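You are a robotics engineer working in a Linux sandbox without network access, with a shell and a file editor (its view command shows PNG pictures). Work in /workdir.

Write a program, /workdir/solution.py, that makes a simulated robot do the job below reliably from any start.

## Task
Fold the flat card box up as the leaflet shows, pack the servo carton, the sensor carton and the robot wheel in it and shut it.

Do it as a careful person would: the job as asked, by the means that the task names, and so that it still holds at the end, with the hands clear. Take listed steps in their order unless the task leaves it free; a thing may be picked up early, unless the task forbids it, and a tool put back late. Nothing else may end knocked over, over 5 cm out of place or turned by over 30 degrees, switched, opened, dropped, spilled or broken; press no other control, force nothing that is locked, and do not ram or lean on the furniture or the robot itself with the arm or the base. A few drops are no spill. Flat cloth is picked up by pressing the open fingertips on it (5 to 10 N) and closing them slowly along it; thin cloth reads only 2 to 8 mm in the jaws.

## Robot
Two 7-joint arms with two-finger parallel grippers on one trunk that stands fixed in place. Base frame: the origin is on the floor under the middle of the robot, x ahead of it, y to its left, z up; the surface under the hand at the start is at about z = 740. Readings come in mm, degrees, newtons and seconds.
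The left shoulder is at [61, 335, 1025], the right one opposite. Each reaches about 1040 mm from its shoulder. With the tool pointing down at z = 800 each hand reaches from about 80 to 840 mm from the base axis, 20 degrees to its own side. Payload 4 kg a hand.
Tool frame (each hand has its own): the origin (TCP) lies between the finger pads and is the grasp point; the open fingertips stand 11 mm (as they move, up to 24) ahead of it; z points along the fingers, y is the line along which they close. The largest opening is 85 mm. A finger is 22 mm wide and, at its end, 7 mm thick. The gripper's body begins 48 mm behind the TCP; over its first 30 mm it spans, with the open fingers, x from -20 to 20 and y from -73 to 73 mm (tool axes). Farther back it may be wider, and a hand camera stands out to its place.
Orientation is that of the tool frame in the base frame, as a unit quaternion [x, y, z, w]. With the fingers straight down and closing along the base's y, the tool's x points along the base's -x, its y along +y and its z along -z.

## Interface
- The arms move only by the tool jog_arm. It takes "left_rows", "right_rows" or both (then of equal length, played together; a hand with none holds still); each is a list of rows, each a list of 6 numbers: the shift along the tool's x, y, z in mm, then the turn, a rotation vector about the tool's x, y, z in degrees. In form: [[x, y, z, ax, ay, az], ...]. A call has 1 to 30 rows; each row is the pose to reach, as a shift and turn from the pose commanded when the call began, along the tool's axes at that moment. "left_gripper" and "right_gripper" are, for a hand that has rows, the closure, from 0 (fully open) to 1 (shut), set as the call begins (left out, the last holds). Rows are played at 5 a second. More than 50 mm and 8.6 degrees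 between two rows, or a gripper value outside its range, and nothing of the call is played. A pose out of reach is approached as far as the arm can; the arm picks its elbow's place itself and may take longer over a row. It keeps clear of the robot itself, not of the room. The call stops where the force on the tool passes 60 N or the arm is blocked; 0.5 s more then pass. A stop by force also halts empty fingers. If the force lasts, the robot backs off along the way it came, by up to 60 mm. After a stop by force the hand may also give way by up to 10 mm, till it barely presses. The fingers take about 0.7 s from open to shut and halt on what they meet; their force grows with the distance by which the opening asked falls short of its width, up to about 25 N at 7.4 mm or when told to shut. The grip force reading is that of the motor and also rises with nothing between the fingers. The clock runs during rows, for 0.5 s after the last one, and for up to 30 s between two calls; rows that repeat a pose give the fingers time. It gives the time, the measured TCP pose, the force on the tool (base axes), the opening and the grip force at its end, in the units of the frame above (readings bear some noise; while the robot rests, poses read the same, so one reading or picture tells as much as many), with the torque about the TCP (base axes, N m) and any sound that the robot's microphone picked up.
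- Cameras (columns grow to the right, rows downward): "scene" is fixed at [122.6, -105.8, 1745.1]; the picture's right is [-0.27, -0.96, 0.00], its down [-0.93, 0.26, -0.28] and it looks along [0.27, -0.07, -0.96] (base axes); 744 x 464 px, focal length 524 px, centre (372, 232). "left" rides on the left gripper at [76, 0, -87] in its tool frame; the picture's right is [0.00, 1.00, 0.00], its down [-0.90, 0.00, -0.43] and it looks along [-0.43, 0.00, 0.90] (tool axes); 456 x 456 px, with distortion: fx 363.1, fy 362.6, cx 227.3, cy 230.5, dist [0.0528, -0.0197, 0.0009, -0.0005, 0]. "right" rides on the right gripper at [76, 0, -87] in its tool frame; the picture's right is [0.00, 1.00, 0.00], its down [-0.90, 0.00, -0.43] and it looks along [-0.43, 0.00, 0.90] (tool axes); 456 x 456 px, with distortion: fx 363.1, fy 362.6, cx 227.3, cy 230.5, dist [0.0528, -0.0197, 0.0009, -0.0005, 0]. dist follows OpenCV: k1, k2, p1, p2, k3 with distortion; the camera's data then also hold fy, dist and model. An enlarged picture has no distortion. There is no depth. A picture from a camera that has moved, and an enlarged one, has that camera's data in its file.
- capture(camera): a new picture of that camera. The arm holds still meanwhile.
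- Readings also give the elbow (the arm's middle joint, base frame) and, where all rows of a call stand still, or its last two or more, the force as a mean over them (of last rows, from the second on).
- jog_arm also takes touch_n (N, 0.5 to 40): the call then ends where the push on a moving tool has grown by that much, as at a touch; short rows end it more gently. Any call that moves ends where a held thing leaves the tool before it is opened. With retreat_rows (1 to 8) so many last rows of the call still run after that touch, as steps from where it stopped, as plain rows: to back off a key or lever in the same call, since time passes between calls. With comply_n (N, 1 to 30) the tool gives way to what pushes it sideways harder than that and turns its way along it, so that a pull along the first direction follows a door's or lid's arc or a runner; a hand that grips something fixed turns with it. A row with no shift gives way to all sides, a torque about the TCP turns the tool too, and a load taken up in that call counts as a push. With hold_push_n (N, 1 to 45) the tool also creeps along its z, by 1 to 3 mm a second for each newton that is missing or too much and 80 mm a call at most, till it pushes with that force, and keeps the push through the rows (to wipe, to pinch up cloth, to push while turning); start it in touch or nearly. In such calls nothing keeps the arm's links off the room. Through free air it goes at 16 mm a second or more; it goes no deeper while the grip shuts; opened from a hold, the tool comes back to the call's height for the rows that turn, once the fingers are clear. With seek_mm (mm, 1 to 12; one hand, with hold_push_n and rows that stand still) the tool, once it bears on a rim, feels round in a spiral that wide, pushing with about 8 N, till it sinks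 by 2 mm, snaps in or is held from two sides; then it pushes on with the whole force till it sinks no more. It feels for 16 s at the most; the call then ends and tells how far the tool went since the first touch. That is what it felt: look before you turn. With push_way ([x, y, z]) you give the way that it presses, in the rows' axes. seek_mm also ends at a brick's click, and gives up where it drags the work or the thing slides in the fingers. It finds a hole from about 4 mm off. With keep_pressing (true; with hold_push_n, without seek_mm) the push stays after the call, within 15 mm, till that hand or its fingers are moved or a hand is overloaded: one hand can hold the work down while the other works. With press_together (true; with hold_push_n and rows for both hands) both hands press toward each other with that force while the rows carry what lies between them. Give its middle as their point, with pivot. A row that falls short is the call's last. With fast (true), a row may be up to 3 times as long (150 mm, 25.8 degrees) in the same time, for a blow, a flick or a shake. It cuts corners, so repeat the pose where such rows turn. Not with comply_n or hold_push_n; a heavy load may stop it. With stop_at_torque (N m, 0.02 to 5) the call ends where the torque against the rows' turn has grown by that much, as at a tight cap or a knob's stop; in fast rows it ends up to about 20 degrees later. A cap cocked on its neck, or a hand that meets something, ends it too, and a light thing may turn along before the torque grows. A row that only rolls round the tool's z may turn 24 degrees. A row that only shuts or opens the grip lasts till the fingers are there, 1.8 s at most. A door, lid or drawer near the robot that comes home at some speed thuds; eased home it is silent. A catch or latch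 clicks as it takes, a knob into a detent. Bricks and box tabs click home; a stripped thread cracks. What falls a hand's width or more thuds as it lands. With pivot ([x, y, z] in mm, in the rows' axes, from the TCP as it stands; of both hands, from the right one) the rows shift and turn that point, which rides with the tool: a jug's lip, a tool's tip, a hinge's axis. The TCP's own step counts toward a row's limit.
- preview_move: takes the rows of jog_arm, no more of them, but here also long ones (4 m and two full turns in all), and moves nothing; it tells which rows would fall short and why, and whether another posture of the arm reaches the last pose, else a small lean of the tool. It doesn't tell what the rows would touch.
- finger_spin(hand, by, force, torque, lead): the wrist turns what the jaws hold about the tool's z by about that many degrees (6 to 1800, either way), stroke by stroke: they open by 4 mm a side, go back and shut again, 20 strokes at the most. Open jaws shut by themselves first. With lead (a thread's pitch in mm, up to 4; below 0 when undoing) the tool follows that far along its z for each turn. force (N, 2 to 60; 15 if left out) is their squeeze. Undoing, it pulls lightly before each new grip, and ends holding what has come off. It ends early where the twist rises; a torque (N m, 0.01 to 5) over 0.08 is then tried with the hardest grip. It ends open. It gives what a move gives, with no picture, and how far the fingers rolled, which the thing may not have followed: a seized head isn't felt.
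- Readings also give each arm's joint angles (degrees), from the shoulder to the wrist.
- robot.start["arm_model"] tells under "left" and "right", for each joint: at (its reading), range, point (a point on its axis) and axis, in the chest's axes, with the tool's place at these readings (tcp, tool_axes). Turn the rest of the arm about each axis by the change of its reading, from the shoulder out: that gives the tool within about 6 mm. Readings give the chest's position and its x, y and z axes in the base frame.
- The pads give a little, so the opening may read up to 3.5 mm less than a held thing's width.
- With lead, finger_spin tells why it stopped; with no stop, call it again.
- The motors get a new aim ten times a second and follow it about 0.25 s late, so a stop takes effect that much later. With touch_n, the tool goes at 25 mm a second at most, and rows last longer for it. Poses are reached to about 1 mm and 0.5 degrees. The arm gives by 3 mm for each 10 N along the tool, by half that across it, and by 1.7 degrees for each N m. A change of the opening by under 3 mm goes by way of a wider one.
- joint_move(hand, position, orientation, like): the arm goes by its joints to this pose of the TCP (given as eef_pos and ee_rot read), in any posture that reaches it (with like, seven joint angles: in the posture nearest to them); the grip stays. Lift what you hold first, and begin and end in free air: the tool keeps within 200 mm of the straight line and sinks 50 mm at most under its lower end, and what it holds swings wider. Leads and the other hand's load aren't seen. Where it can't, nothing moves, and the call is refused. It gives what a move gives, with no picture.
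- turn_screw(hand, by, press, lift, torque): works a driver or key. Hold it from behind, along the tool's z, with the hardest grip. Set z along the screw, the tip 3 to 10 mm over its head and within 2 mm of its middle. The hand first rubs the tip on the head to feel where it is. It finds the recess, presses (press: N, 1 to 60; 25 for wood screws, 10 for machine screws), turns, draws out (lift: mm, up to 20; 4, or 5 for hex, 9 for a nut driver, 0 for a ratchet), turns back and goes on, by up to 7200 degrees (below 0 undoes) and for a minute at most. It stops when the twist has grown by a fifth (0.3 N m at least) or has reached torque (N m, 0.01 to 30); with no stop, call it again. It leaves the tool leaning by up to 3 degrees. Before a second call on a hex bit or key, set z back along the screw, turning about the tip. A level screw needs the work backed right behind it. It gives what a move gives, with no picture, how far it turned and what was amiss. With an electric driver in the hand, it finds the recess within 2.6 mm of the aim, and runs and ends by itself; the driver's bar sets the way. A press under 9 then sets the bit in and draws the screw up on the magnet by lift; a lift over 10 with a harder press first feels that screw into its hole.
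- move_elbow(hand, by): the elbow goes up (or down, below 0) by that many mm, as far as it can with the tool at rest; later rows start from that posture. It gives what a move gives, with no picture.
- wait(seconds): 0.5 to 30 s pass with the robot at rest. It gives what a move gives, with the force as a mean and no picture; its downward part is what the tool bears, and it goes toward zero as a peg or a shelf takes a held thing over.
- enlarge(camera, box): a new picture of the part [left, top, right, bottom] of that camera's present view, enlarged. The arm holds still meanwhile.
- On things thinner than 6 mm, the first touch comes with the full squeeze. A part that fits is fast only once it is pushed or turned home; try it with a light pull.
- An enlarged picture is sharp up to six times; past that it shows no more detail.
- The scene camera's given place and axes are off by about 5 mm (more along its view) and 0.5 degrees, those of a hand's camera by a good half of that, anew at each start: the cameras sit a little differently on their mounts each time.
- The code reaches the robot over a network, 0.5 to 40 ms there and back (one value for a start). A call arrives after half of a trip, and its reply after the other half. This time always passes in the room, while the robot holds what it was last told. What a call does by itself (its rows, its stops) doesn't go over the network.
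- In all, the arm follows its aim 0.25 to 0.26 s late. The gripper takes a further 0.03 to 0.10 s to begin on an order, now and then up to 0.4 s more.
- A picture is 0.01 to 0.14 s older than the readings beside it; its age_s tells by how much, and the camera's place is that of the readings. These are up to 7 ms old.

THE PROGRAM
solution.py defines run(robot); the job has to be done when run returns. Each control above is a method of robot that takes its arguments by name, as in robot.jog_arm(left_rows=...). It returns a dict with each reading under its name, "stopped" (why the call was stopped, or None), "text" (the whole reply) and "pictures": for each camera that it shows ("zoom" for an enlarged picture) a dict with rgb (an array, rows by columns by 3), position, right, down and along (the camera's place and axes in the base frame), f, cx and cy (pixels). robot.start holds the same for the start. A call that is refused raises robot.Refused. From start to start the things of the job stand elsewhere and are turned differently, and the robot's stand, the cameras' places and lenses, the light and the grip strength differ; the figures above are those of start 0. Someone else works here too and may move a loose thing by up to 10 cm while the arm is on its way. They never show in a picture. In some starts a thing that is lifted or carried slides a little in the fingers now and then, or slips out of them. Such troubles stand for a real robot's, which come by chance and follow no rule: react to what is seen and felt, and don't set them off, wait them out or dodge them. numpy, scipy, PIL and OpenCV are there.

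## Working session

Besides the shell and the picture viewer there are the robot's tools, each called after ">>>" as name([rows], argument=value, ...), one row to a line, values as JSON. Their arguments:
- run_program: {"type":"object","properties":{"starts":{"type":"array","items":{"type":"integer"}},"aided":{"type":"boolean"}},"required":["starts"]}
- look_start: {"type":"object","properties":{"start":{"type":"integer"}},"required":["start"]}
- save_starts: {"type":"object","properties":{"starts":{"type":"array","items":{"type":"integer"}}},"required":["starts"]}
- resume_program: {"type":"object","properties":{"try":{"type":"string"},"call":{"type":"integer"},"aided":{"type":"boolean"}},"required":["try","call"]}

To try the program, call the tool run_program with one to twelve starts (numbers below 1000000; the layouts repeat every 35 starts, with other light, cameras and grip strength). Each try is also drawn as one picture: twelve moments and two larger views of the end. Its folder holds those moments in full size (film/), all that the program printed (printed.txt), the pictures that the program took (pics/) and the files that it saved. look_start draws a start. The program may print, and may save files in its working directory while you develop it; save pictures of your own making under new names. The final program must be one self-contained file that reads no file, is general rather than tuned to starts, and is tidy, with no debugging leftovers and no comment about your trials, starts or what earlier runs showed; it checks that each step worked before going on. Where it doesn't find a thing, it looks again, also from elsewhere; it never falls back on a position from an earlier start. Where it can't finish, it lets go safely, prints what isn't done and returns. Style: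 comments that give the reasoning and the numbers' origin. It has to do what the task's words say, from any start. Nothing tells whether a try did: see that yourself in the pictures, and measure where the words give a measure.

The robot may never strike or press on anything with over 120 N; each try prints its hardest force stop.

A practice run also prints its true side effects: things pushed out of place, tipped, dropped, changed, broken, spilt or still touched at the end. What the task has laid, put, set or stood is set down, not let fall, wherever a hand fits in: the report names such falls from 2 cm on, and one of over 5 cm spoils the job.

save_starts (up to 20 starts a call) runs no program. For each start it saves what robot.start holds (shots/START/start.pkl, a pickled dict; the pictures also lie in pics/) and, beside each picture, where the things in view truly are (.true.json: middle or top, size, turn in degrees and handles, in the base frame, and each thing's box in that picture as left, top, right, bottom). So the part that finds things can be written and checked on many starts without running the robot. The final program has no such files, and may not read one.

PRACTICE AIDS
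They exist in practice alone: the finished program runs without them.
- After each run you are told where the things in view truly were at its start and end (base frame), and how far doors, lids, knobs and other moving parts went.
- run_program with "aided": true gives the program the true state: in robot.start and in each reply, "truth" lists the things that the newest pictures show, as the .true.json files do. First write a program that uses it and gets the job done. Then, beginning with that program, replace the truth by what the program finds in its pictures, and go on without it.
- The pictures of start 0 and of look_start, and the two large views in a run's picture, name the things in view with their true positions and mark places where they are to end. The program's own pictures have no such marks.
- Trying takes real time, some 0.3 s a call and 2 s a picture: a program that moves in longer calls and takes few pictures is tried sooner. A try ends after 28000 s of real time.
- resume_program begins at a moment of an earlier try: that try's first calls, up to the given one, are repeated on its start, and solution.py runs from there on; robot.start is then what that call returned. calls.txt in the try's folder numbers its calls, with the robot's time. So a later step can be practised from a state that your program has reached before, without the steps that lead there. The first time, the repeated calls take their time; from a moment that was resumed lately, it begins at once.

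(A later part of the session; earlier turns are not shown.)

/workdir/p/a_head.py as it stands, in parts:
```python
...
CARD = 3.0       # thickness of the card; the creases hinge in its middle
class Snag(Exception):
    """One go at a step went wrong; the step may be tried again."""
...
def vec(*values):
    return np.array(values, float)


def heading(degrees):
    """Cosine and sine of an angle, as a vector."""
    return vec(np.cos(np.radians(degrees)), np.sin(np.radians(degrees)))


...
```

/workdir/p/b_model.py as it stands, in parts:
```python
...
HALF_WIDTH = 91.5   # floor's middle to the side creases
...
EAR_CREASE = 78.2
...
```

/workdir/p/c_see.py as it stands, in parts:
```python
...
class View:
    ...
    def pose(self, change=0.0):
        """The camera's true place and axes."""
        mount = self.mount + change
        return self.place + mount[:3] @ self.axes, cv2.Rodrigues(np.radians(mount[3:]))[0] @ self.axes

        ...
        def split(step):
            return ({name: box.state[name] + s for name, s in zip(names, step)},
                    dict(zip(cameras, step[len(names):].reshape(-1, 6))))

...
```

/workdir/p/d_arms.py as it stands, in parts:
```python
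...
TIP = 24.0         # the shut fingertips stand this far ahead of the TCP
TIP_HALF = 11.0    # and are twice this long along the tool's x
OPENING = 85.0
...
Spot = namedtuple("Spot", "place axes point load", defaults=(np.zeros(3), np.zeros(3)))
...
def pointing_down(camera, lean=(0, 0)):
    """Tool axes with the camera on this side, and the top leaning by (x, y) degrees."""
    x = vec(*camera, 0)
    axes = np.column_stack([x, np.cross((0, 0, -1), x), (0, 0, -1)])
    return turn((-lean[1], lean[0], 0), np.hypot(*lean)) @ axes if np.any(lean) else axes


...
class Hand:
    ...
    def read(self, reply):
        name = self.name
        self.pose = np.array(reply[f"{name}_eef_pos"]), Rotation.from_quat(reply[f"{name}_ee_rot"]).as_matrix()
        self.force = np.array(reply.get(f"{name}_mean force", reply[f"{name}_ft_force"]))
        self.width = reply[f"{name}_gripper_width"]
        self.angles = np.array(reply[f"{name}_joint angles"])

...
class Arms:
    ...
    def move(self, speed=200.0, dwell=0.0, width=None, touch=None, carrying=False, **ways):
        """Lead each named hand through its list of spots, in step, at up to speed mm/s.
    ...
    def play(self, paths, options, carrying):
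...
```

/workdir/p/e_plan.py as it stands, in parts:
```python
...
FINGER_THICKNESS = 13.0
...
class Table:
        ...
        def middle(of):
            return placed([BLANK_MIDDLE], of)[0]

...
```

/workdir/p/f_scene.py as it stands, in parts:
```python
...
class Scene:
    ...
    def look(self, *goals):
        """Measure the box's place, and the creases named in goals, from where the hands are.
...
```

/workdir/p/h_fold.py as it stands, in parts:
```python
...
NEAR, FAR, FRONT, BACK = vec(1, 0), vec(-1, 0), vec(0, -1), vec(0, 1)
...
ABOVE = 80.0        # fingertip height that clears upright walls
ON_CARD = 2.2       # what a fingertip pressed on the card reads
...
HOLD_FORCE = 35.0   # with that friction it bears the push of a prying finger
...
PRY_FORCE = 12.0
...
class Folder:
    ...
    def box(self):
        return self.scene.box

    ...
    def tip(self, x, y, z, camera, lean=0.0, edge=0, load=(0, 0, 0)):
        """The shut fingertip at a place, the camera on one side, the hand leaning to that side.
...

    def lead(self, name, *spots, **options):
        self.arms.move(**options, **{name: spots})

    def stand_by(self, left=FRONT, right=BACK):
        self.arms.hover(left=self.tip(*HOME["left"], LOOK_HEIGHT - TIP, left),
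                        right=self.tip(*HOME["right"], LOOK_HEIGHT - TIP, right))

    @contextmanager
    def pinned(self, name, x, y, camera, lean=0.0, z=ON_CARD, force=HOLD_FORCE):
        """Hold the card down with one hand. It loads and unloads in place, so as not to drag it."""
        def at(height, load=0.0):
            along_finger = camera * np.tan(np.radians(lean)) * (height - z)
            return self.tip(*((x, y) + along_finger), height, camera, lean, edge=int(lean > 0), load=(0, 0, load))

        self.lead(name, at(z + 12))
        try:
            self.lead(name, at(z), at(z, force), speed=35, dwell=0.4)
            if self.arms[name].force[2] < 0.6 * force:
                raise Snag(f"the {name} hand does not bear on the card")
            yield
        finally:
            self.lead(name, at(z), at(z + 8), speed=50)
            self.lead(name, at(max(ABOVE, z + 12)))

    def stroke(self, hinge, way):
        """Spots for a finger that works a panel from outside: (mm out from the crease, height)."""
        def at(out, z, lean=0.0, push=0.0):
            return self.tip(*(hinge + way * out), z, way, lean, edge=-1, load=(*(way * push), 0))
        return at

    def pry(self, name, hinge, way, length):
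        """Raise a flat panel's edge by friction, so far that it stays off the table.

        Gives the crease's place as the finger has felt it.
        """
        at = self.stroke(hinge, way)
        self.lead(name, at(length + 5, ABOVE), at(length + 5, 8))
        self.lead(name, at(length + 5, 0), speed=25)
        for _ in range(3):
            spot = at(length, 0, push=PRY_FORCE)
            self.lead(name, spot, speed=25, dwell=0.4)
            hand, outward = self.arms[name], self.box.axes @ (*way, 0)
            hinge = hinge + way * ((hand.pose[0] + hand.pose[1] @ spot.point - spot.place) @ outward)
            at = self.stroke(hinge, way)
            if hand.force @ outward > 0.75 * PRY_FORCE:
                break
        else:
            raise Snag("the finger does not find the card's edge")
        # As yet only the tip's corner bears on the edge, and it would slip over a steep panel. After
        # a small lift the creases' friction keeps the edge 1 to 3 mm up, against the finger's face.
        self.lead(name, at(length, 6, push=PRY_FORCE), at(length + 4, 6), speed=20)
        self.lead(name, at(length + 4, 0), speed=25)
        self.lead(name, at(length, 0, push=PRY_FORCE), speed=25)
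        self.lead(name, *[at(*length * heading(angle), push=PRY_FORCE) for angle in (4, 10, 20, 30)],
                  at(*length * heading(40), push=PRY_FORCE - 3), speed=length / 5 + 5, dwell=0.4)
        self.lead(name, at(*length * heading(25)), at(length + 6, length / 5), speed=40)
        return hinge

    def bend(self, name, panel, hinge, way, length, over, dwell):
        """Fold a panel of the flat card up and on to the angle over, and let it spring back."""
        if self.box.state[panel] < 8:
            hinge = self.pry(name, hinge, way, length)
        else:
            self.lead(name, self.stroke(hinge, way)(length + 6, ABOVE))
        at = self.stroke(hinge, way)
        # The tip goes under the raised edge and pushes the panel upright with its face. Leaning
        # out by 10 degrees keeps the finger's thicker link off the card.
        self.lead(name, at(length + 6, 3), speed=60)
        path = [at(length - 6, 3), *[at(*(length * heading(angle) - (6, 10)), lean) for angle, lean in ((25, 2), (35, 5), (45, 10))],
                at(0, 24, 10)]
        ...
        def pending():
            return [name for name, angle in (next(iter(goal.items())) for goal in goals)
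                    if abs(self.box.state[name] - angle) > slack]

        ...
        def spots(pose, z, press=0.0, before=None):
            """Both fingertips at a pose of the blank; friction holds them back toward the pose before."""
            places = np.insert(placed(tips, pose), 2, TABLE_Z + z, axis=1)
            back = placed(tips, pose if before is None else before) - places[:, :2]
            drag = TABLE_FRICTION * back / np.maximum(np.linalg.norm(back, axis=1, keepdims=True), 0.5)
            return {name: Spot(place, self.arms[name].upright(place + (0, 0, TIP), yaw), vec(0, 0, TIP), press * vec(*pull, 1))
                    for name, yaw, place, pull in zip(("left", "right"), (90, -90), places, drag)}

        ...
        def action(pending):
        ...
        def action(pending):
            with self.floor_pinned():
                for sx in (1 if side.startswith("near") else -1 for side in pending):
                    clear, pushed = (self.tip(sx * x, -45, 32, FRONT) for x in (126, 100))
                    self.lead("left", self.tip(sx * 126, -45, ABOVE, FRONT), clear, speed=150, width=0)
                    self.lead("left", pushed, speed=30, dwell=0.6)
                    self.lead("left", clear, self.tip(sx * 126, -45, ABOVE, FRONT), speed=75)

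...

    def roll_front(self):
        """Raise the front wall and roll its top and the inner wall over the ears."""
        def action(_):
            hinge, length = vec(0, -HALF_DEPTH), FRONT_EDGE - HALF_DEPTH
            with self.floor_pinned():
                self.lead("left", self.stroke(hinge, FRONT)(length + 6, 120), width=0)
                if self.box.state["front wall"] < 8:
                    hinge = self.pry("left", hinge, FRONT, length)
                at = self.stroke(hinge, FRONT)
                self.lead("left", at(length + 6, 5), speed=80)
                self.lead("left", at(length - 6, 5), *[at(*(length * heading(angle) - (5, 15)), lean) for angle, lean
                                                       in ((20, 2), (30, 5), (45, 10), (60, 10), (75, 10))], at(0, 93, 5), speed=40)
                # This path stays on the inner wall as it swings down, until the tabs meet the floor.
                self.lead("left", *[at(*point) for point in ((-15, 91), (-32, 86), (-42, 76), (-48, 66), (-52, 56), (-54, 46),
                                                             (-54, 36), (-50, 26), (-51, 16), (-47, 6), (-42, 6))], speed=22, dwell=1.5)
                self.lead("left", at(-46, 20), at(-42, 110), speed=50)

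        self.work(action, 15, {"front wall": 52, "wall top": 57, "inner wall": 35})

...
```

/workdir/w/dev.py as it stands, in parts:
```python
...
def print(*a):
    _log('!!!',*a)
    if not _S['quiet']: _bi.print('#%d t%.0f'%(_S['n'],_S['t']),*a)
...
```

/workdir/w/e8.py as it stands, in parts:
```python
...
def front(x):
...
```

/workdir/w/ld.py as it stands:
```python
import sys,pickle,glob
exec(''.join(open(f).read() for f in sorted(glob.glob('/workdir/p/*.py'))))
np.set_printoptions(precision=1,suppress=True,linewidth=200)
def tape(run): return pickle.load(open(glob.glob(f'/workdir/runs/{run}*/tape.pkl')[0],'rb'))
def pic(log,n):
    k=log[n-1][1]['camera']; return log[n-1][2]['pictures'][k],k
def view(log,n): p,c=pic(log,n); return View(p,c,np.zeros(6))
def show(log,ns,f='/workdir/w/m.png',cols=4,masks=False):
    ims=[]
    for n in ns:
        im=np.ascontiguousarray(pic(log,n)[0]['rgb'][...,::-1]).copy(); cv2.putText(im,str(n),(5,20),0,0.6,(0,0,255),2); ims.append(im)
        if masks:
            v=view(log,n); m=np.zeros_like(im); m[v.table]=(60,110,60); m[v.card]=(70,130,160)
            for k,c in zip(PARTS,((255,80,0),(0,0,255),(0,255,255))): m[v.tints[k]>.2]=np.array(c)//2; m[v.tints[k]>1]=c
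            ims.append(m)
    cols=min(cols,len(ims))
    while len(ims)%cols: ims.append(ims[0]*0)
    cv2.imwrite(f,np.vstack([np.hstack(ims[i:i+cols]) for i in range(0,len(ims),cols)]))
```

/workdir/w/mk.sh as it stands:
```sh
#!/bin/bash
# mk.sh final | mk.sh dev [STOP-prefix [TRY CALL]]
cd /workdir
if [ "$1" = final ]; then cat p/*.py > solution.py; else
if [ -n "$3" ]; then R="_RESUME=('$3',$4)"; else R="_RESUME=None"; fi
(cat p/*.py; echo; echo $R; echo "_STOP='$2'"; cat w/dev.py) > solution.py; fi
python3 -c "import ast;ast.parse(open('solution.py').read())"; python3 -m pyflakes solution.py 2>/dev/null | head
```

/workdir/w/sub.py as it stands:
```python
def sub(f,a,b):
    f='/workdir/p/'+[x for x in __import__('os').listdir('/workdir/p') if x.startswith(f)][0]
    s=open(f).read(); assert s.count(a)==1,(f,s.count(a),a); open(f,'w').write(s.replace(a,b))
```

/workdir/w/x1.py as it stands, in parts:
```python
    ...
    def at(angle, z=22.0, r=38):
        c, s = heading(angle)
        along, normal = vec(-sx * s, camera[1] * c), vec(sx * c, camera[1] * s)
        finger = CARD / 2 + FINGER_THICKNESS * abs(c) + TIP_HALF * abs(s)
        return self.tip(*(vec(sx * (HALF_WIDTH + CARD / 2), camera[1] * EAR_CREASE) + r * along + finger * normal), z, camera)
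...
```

```bash
cd /workdir && python3 - <<'E'
import sys; sys.path.insert(0,'w')
from sub import sub
sub('h','''        self.scene, self.arms = scene, scene.arms

''','''        self.scene, self.arms = scene, scene.arms
        self.seen = True  # whether the box has been looked at since it was last touched

''')
sub('h','''    def tip(self, x, y, z, camera, lean=0.0, edge=0, load=(0, 0, 0)):
        """The shut fingertip at a place, the camera on one side, the hand leaning to that side.

        edge +1 steers the tip's edge on the camera's side and -1 the other one, not its middle.
        """
        axes = self.box.axes
        return Spot(self.box.origin + axes @ (x, y, z), axes @ pointing_down(camera, camera * lean),
                    vec(edge * TIP_HALF, 0, TIP), axes @ load)

    def lead(self, name, *spots, **options):
        self.arms.move(**options, **{name: spots})
''','''    def tip(self, x, y, z, camera, lean=0.0, edge=0, load=(0, 0, 0), aside=(0, 0)):
        """The shut fingertip at a place, the camera on one side, the hand leaning to that side.

        edge +1 steers the tip's edge on the camera's side and -1 the other one, not its middle.
        aside is a further lean, by (x, y) degrees.
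        """
        axes = self.box.axes
        return Spot(self.box.origin + axes @ (x, y, z), axes @ pointing_down(camera, camera * lean + aside),
                    vec(edge * TIP_HALF, 0, TIP), axes @ load)

    def lead(self, name, *spots, most=JAM_FORCE, **options):
        """Lead one hand through spots; at the end it may feel at most this much beyond their load."""
        self.arms.move(**options, **{name: spots})
        if np.linalg.norm(self.arms[name].force) - np.linalg.norm(spots[-1].load) > most:
            raise Snag(f"the card has jammed against the {name} hand")
''')
sub('h','''SLIDE_FORCE = 18.0
''','''SLIDE_FORCE = 18.0
JAM_FORCE = 30.0    # no crease takes more than 21 N
''')
sub('h','''z=ON_CARD, force=HOLD_FORCE):''','''z=ON_CARD, force=HOLD_FORCE, aside=(0, 0)):''')
sub('h','''            along_finger = camera * np.tan(np.radians(lean)) * (height - z)
            return self.tip(*((x, y) + along_finger), height, camera, lean, edge=int(lean > 0), load=(0, 0, load))
''','''            along_finger = np.tan(np.radians(camera * lean + aside)) * (height - z)
            return self.tip(*((x, y) + along_finger), height, camera, lean, int(lean > 0), (0, 0, load), aside)
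''')
sub('h','''            self.lead(name, at(z), at(z + 8), speed=50)
''','''            self.lead(name, at(z), at(z + 8), speed=50, most=np.inf)
''')
sub('h','''    def work(self, action, slack, *goals):
''','''    def inspect(self, *goals):
        """Look at the box from right over it; a second time if it has moved, to miss nothing."""
        angles = {name: self.box.state[name] for goal in goals for name in goal}
        for _ in range(2):
            before = self.box.pose
            self.box.state.update(angles)
            self.stand_by()
            self.scene.look(*goals)
            if abs((self.box.pose - before) * (1, 1, 3)).max() < 12:
                break
        self.seen = True

    def work(self, action, slack, *goals):
''')
sub('h','''        if pending():
            try:
                action(pending())
            finally:
                self.stand_by()
                self.scene.look(*goals)
''','''        if not self.seen:
            self.inspect(*goals)
        if pending():
            self.seen = False
            try:
                action(pending())
            finally:
                self.inspect(*goals)
''')
sub('h','''        for folder, holder, way, side in (("left", "right", NEAR, "near"), ("right", "left", FAR, "far")):
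            if f"{side} {kind}" in pending:
                hold = way[0] * (30 - crease)
                self.arms.move(width=0, **{folder: [self.tip(way[0] * (crease + length + 16), y, 140, way)],
                                           holder: [self.tip(hold, y, 140, -way)]})
                with self.pinned(holder, hold, y, -way):
''','''        for folder, holder, way, side, end in (("left", "right", NEAR, "near", BACK), ("right", "left", FAR, "far", FRONT)):
            if f"{side} {kind}" in pending:
                # The holder leans toward its own shoulder, which keeps the forearms apart; its
                # tip then stands on a corner, 2 mm lower than its middle.
                hold, aside = way[0] * (30 - crease), 15 * end
                self.arms.move(width=0, **{folder: [self.tip(way[0] * (crease + length + 16), y, 140, way)],
                                           holder: [self.tip(hold, y + 35 * end[1], 140, -way, aside=aside)]})
                with self.pinned(holder, hold, y, -way, z=ON_CARD + 2, aside=aside):
''')
sub('h','''            if any(ear.startswith(side) for ear in pending):
                self.lead(name, at(-70, ABOVE), at(-70), speed=125)
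                self.lead(name, *map(at, range(-55, 171, 15)), speed=60, dwell=2)
''','''            if any(ear.startswith(side) for ear in pending):
                if self.box.state[f"{side} side"] > 84:
                    self.lean_side(name, camera, sx, 60, 88)
                    self.box.state[f"{side} side"] = 82
                self.lead(name, at(-70, ABOVE), at(-70), speed=125, most=8)
                self.lead(name, *map(at, range(-55, 171, 15)), speed=60, dwell=2, most=10)
''')
sub('h','''    def sweep_ears(self, name, camera, pending):
        """Lead a finger round each ear's crease, 38 mm out, from outside it to 170 degrees."""
''','''    def lean_side(self, name, camera, sx, start, end):
        """Push a side from x = start to end; its crease has about 10 degrees of play to stay in."""
        above, clear, pushed = (self.tip(sx * x, camera[1] * 45, z, camera) for x, z in ((start, ABOVE), (start, 32), (end, 32)))
        self.lead(name, above, clear, speed=150, width=0, most=8)
        self.lead(name, pushed, speed=30, dwell=0.6)
        self.lead(name, clear, above, speed=75)

    def sweep_ears(self, name, camera, pending):
        """Lead a finger round each ear's crease, 38 mm out, from outside it to 170 degrees.

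        The side has to lean out a little, or the ear's lower corner digs into the card under it.
        """
''')
sub('h','''                for sx in (1 if side.startswith("near") else -1 for side in pending):
                    clear, pushed = (self.tip(sx * x, -45, 32, FRONT) for x in (126, 100))
                    self.lead("left", self.tip(sx * 126, -45, ABOVE, FRONT), clear, speed=150, width=0)
                    self.lead("left", pushed, speed=30, dwell=0.6)
                    self.lead("left", clear, self.tip(sx * 126, -45, ABOVE, FRONT), speed=75)
''','''                for side in pending:
                    self.lean_side("left", FRONT, 1 if side.startswith("near") else -1, 126, 100)
''')
sub('h','''"""Bending the ears lets the sides sag, and then the ears' tops would jam the front wall."""''','''"""Stand the sides upright again; while they lean out, the ears' tops would jam the front wall."""''')
sub('d','def move(self, speed=200.0, dwell=0.0, width=None, touch=None, carrying=False, **ways):','def move(self, speed=200.0, dwell=0.0, width=None, touch=None, carrying=False, slack=4.0, **ways):')
sub('d','''        width is the opening for those hands. Gives True''','''        width is the opening for those hands, slack how far they may fall short where an arm is at
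        its limit or would meet the other. Gives True''')
sub('d','return self.play(paths, options, carrying)','return self.play(paths, options, carrying, slack)')
sub('d','def play(self, paths, options, carrying):','def play(self, paths, options, carrying, slack):')
sub('d','''                if f"{name} hand out of reach" in reply["text"] and np.linalg.norm(hand.aim[0] - hand.pose[0]) > 4:
                    hand.aim = hand.pose
                    raise Snag(f"the {name} hand fell short")
''','''            for name in paths:
                hand = self.hands[name]
                short = np.linalg.norm(hand.aim[0] - hand.pose[0])
                if f"{name} hand out of reach" in reply["text"] and short > 4:
                    hand.aim = hand.pose
                    if short > slack:
                        raise Snag(f"the {name} hand fell short")
''')
sub('d','self.move(speed=150, **ways)','self.move(speed=150, slack=20, **ways)')
sub('d','self.move(width=OPENING, **ways)','self.move(width=OPENING, slack=np.inf, **ways)')
E
grep -n "out of reach" -r runs/047_start33/log.txt | head -1 | cut -c150-420; python3 - <<'E'
exec(open('/workdir/w/ld.py').read())
st,log=tape('047_start33'); print([l for l in log[294][2]['text'].split('\n') if 'reach' in l])
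E
sed -n '/def play/,/return False/p' p/d_arms.py
```

```text
roached as far as the arm can: row 3 (row 3: the arm would meet the other arm; short by 6.0 mm and 0.0 degrees)
['left hand out of reach, approached as far as the arm can: row 3 (row 3: the arm would meet the other arm; short by 6.0 mm and 0.0 degrees)']
    def play(self, paths, options, carrying, slack):
        stops = 0
        while any(paths.values()):
            rows = {}
            for name, path in paths.items():
                place, axes = self.hands[name].aim
                rows[f"{name}_rows"] = [np.r_[(p - place) @ axes, np.degrees(rotation_between(axes, a))].tolist()
                                        for p, a in path[:30]]
            reply = self.call("jog_arm", **rows, **options)
            stop, played = reply["stopped"], 30
            for name, path in paths.items():
                hand = self.hands[name]
                hand.aim = hand.pose if stop else path[:30][-1]
            for name in paths:
                hand = self.hands[name]
                short = np.linalg.norm(hand.aim[0] - hand.pose[0])
                if f"{name} hand out of reach" in reply["text"] and short > 4:
                    hand.aim = hand.pose
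                    if short > slack:
                        raise Snag(f"the {name} hand fell short")
            if stop and "as much as was asked" in stop:
                return True
            if stop:
                # Card that slides between open fingers is reported like a dropped thing: go on.
                stops += 1
                if carrying or "left the tool" not in stop or stops > 3:
                    raise Snag(stop)
                row = re.search(r"row (\d+)", stop)
                played = int(row.group(1)) - 1 if row else 0
            paths = {name: path[played:] for name, path in paths.items()}
        return False
```

```bash
cd /workdir && python3 - <<'E'
import sys; sys.path.insert(0,'w')
from sub import sub
s=open('p/h_fold.py').read()
a=s.index('    def lean_side('); b=s.index('    def roll_front(')
new='''    @contextmanager
    def floor_pinned(self, left=FRONT):
        """The right hand holds the floor, leaning out of the way of the left one at the front."""
        self.stand_by(left)
        self.lead("right", self.tip(0, 60, 100, BACK, 25, edge=1), width=0)
        with self.pinned("right", 0, 60, BACK, 25):
            yield

    def lean_sides(self, sides, start, end):
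        """Push sides with a finger that goes from x = start to end. Their creases' friction lets
        them stay anywhere between about 80 and 91 degrees."""
        with self.floor_pinned():
            for sx in (1 if side.startswith("near") else -1 for side in sides):
                above, clear, pushed = (self.tip(sx * x, -45, z, FRONT) for x, z in ((start, ABOVE), (start, 32), (end, 32)))
                self.lead("left", above, clear, speed=150, width=0, most=8)
                self.lead("left", pushed, speed=30, dwell=0.6)
                self.lead("left", clear, above, speed=75)

    def sweep_ears(self, name, camera, pending):
        """Lead a finger round each ear's crease, 38 mm out, from outside it to 170 degrees."""
        for side, sx in (("near", 1), ("far", -1)):
            def at(angle, z=22.0):
                c, s = heading(angle)
                along, normal = vec(-sx * s, camera[1] * c), vec(sx * c, camera[1] * s)
                finger = CARD / 2 + FINGER_THICKNESS * abs(c) + TIP_HALF * abs(s)
                return self.tip(*(vec(sx * (HALF_WIDTH + CARD / 2), camera[1] * EAR_CREASE) + 38 * along + finger * normal), z, camera)

            if any(ear.startswith(side) for ear in pending):  # an ear gives way to 3 N
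                self.lead(name, at(-70, ABOVE), at(-70), speed=125, most=8)
                self.lead(name, *map(at, range(-55, 171, 15)), speed=60, dwell=2, most=10)
                self.lead(name, *map(at, range(140, 59, -20)), at(60, ABOVE), speed=125)

    def fold_ears(self):
        def action(pending):
            # A side has to lean out a little, or its ears' lower corners dig into the card below.
            upright = [side for side in ("near side", "far side") if self.box.state[side] > 85]
            if upright:
                self.lean_sides(upright, 60, 88)
            self.stand_by()
            for end, folder, holder, camera, y, lean, force in (("back", "right", "left", BACK, -120, 15, 25),
                                                                ("front", "left", "right", FRONT, 60, 25, HOLD_FORCE)):
                ears = [ear for ear in pending if end in ear]
                if ears:
                    self.arms.move(width=0, **{folder: [self.tip(0, camera[1] * 140, 100, camera)],
                                               holder: [self.tip(0, y, 100, -camera, lean, edge=1)]})
                    with self.pinned(holder, 0, y, -camera, lean, force=force):
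                        self.sweep_ears(folder, camera, ears)

        self.work(action, 30, *[{f"{side} {end} ear": 88, f"{side} side": 80} for side in ("near", "far") for end in ("front", "back")])

    def square_sides(self):
        """Stand the sides upright again; while they lean out, the ears' tops would jam the front wall."""
        self.work(lambda sides: self.lean_sides(sides, 126, 100), 4, {"near side": 91}, {"far side": 91})

'''
open('p/h_fold.py','w').write(s[:a]+new+s[b:])
sub('d','''            for name, path in paths.items():
                hand = self.hands[name]
                hand.aim = hand.pose if stop else path[:30][-1]
            for name in paths:
                hand = self.hands[name]
                short = np.linalg.norm(hand.aim[0] - hand.pose[0])
                if f"{name} hand out of reach" in reply["text"] and short > 4:
                    hand.aim = hand.pose
                    if short > slack:
                        raise Snag(f"the {name} hand fell short")
''','''            short = {}
            for name, path in paths.items():
                hand, aim = self.hands[name], path[:30][-1]
                short[name] = np.linalg.norm(aim[0] - hand.pose[0]) * (f"{name} hand out of reach" in reply["text"])
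                hand.aim = hand.pose if stop or short[name] > 4 else aim
            if not stop and max(short.values()) > slack:
                raise Snag(f"the {max(short, key=short.get)} hand fell short")
''')
E
w/mk.sh dev; grep -E "pry" runs/047_start{23,19,21,6,27,31}/log.txt | grep -E "F\[ *-?[0-9.]+ +-?[0-9.]+ +-?[0-9.]+\]" | awk -F'[][]' '{split($2,p," "); if(p[3]>25) print $0}' | cut -d: -f2 | sed -e 's/.*F\[/F[/' | awk '{printf "%s | ", $0} NR%6==0{print ""}' | sed -e 's/  */ /g; s/w0 //g'
```

```text
F[ 6.9 -1.5 1.1] ns 42 | F[-7.3 0.3 1.4] fs 42 | F[ 0.2 -1.8 0.2] fw 32 wt 11 iw 10 | F[ 9.1 -0.6 2.2] nw 41 | F[-8.1 0.2 1.4] fw 42 | F[0.6 8.4 3.1] fla 42 fs 89 | 
F[-0.1 -0.1 0.5] ns 13 | F[-7.6 0.6 1.5] fs 43 | F[-0.5 -2.5 0.2] iw 11 fw 31 wt 14 | F[ 6.9 -0.8 0.6] nw 43 | F[0.8 9. 3.6] fla 42 | F[6.3 1. 0.2] ns 43 | 
F[-6.7 0.2 1.1] fs 42 | F[ 1.5 -3.1 0.6] iw 11 wt 12 fw 31 | F[ 8. -0. 1.4] fs 89 nw 40 | F[-7.5 -0.1 1.3] fw 42 | F[ 7.2 -0.5 1.1] ns 42 | F[-7.4 -0.8 1.5] fs 42 | 
F[ 0.3 -3. 0.7] fw 32 ffe 89 wt 12 iw 11 | F[ 8.3 -1.9 1.8] nw 41 | F[-8.6 0.1 1.9] fw 42 | F[1.4 8. 2.2] fla 42 | F[-0.1 0.2 0.4] ns 7 | F[-7.4 0.2 1.7] fs 43 | 
F[ 0.3 -2.7 0.5] fw 32 iw 11 wt 12 | F[ 8.8 -1. 1.9] nw 39 | F[-8.9 -1.1 1.8] fw 42 | F[2. 9.2 3.1] fla 41 | F[ 7.4 -1. 1.8] ns 40 | F[-6.9 1.7 1.1] fs 42 | 
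F[ 0.5 -2.9 0.7] fw 32 wt 12 iw 11 | F[ 9.4 -1.9 2.6] nw 41 | F[-7.5 0.2 0.8] fw 41 | 
```

```bash
cd /workdir && for r in 19 27 21; do grep -m9 -E "pry" runs/047_start$r/log.txt | cut -c1-100 | sed -n 2,8p; echo; done
```

```text
#88 t168 pry<bend L[162.5   0.2   1.6] F[0.3 0.9 0.1] w0
#89 t169 pry<bend L[154.8   0.3   1.3] F[10.1 -1.1  1.5] w0 ns -1
#90 t171 pry<bend L[158.    0.7   6.8] F[ 0.7 -0.2  0.1] w0 ns 1
#91 t172 pry<bend L[158.7   0.6  -1. ] F[-0.4  0.4  0.3] w0
#92 t173 pry<bend L[154.1   0.7   0.3] F[11.   1.9  1.1] w0 ns 0
#93 t176 pry<bend L[136.1   0.7  36.3] F[-0.1 -0.1  0.5] w0 ns 13
#94 t178 pry<bend L[160.1  -0.2  11.5] F[ 0.9  0.2 -0.1] w0

#88 t163 pry<bend L[161.5   0.2   0.8] F[ 0.9 -0.4  0.6] w0
#89 t164 pry<bend L[155.6   0.5   1.4] F[10.4  1.9 -0.1] w0
#90 t166 pry<bend L[160.4  -0.9   5.6] F[ 0.7 -0.2 -0.4] w0 ns 1
#91 t166 pry<bend L[159.7  -0.1   0.6] F[ 0.2 -0.4 -0.6] w0
#92 t168 pry<bend L[155.4   0.7   1.4] F[10.9 -0.2  0.4] w0 ns 0
#93 t171 pry<bend L[139.2   2.   34.8] F[-0.1  0.2  0.4] w0 ns 7
#94 t173 pry<bend L[163.5  -0.5   9.1] F[ 0.2  0.2 -0.5] w0

#87 t164 pry<bend L[161.3  -0.7  -0.1] F[0.2 0.2 0.7] w0
#88 t165 pry<bend L[155.   -0.9   0.1] F[11.5  0.   2.5] w0
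#89 t167 pry<bend L[159.5  -0.1   5.4] F[0.2 0.4 0. ] w0 ns 1
#90 t168 pry<bend L[159.3   0.5  -0.1] F[ 0.3 -0.   0.6] w0
#91 t169 pry<bend L[154.9   0.3   0. ] F[12.4  0.8 -0.4] w0
#92 t172 pry<bend L[141.3   0.3  35.5] F[6.3 1.  0.2] w0 ns 43
#93 t174 pry<bend L[161.6  -0.2   9.9] F[0.4 0.2 0.4] w0 ns 18
```

```bash
cd /workdir && python3 - <<'E'
import sys; sys.path.insert(0,'w')
s=open('p/h_fold.py').read()
a=s.index('        at = self.stroke(hinge, way)\n        self.lead(name, at(length + 5, ABOVE)'); b=s.index('        self.lead(name, *[at(*length * heading(angle), push=PRY_FORCE)')
new='''        at, low = self.stroke(hinge, way), -2.0  # poses are good to 1 mm, so this is on the table
        self.lead(name, at(length + 5, ABOVE), at(length + 5, 8))
        self.lead(name, at(length + 5, low), speed=25)
        for _ in range(3):
            spot = at(length, low, push=PRY_FORCE)
            self.lead(name, spot, speed=25, dwell=0.4)
            hand, outward = self.arms[name], self.box.axes @ (*way, 0)
            hinge = hinge + way * ((hand.pose[0] + hand.pose[1] @ spot.point - spot.place) @ outward)
            at = self.stroke(hinge, way)
            if hand.force @ outward > 0.75 * PRY_FORCE:
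                break
        else:
            raise Snag("the finger does not find the card's edge")
        # As yet only the tip's corner bears on the edge, and it would slip over a steep panel. After
        # a small lift the creases' friction keeps the edge 1 to 3 mm up, against the finger's face.
        self.lead(name, at(length, 6, push=PRY_FORCE), at(length + 4, 6), speed=20)
        self.lead(name, at(length + 4, low), speed=25)
        self.lead(name, at(length, low, push=PRY_FORCE), speed=25)
'''
open('p/h_fold.py','w').write(s[:a]+new+s[b:])
E
w/mk.sh dev
```

```text
(no output)
```

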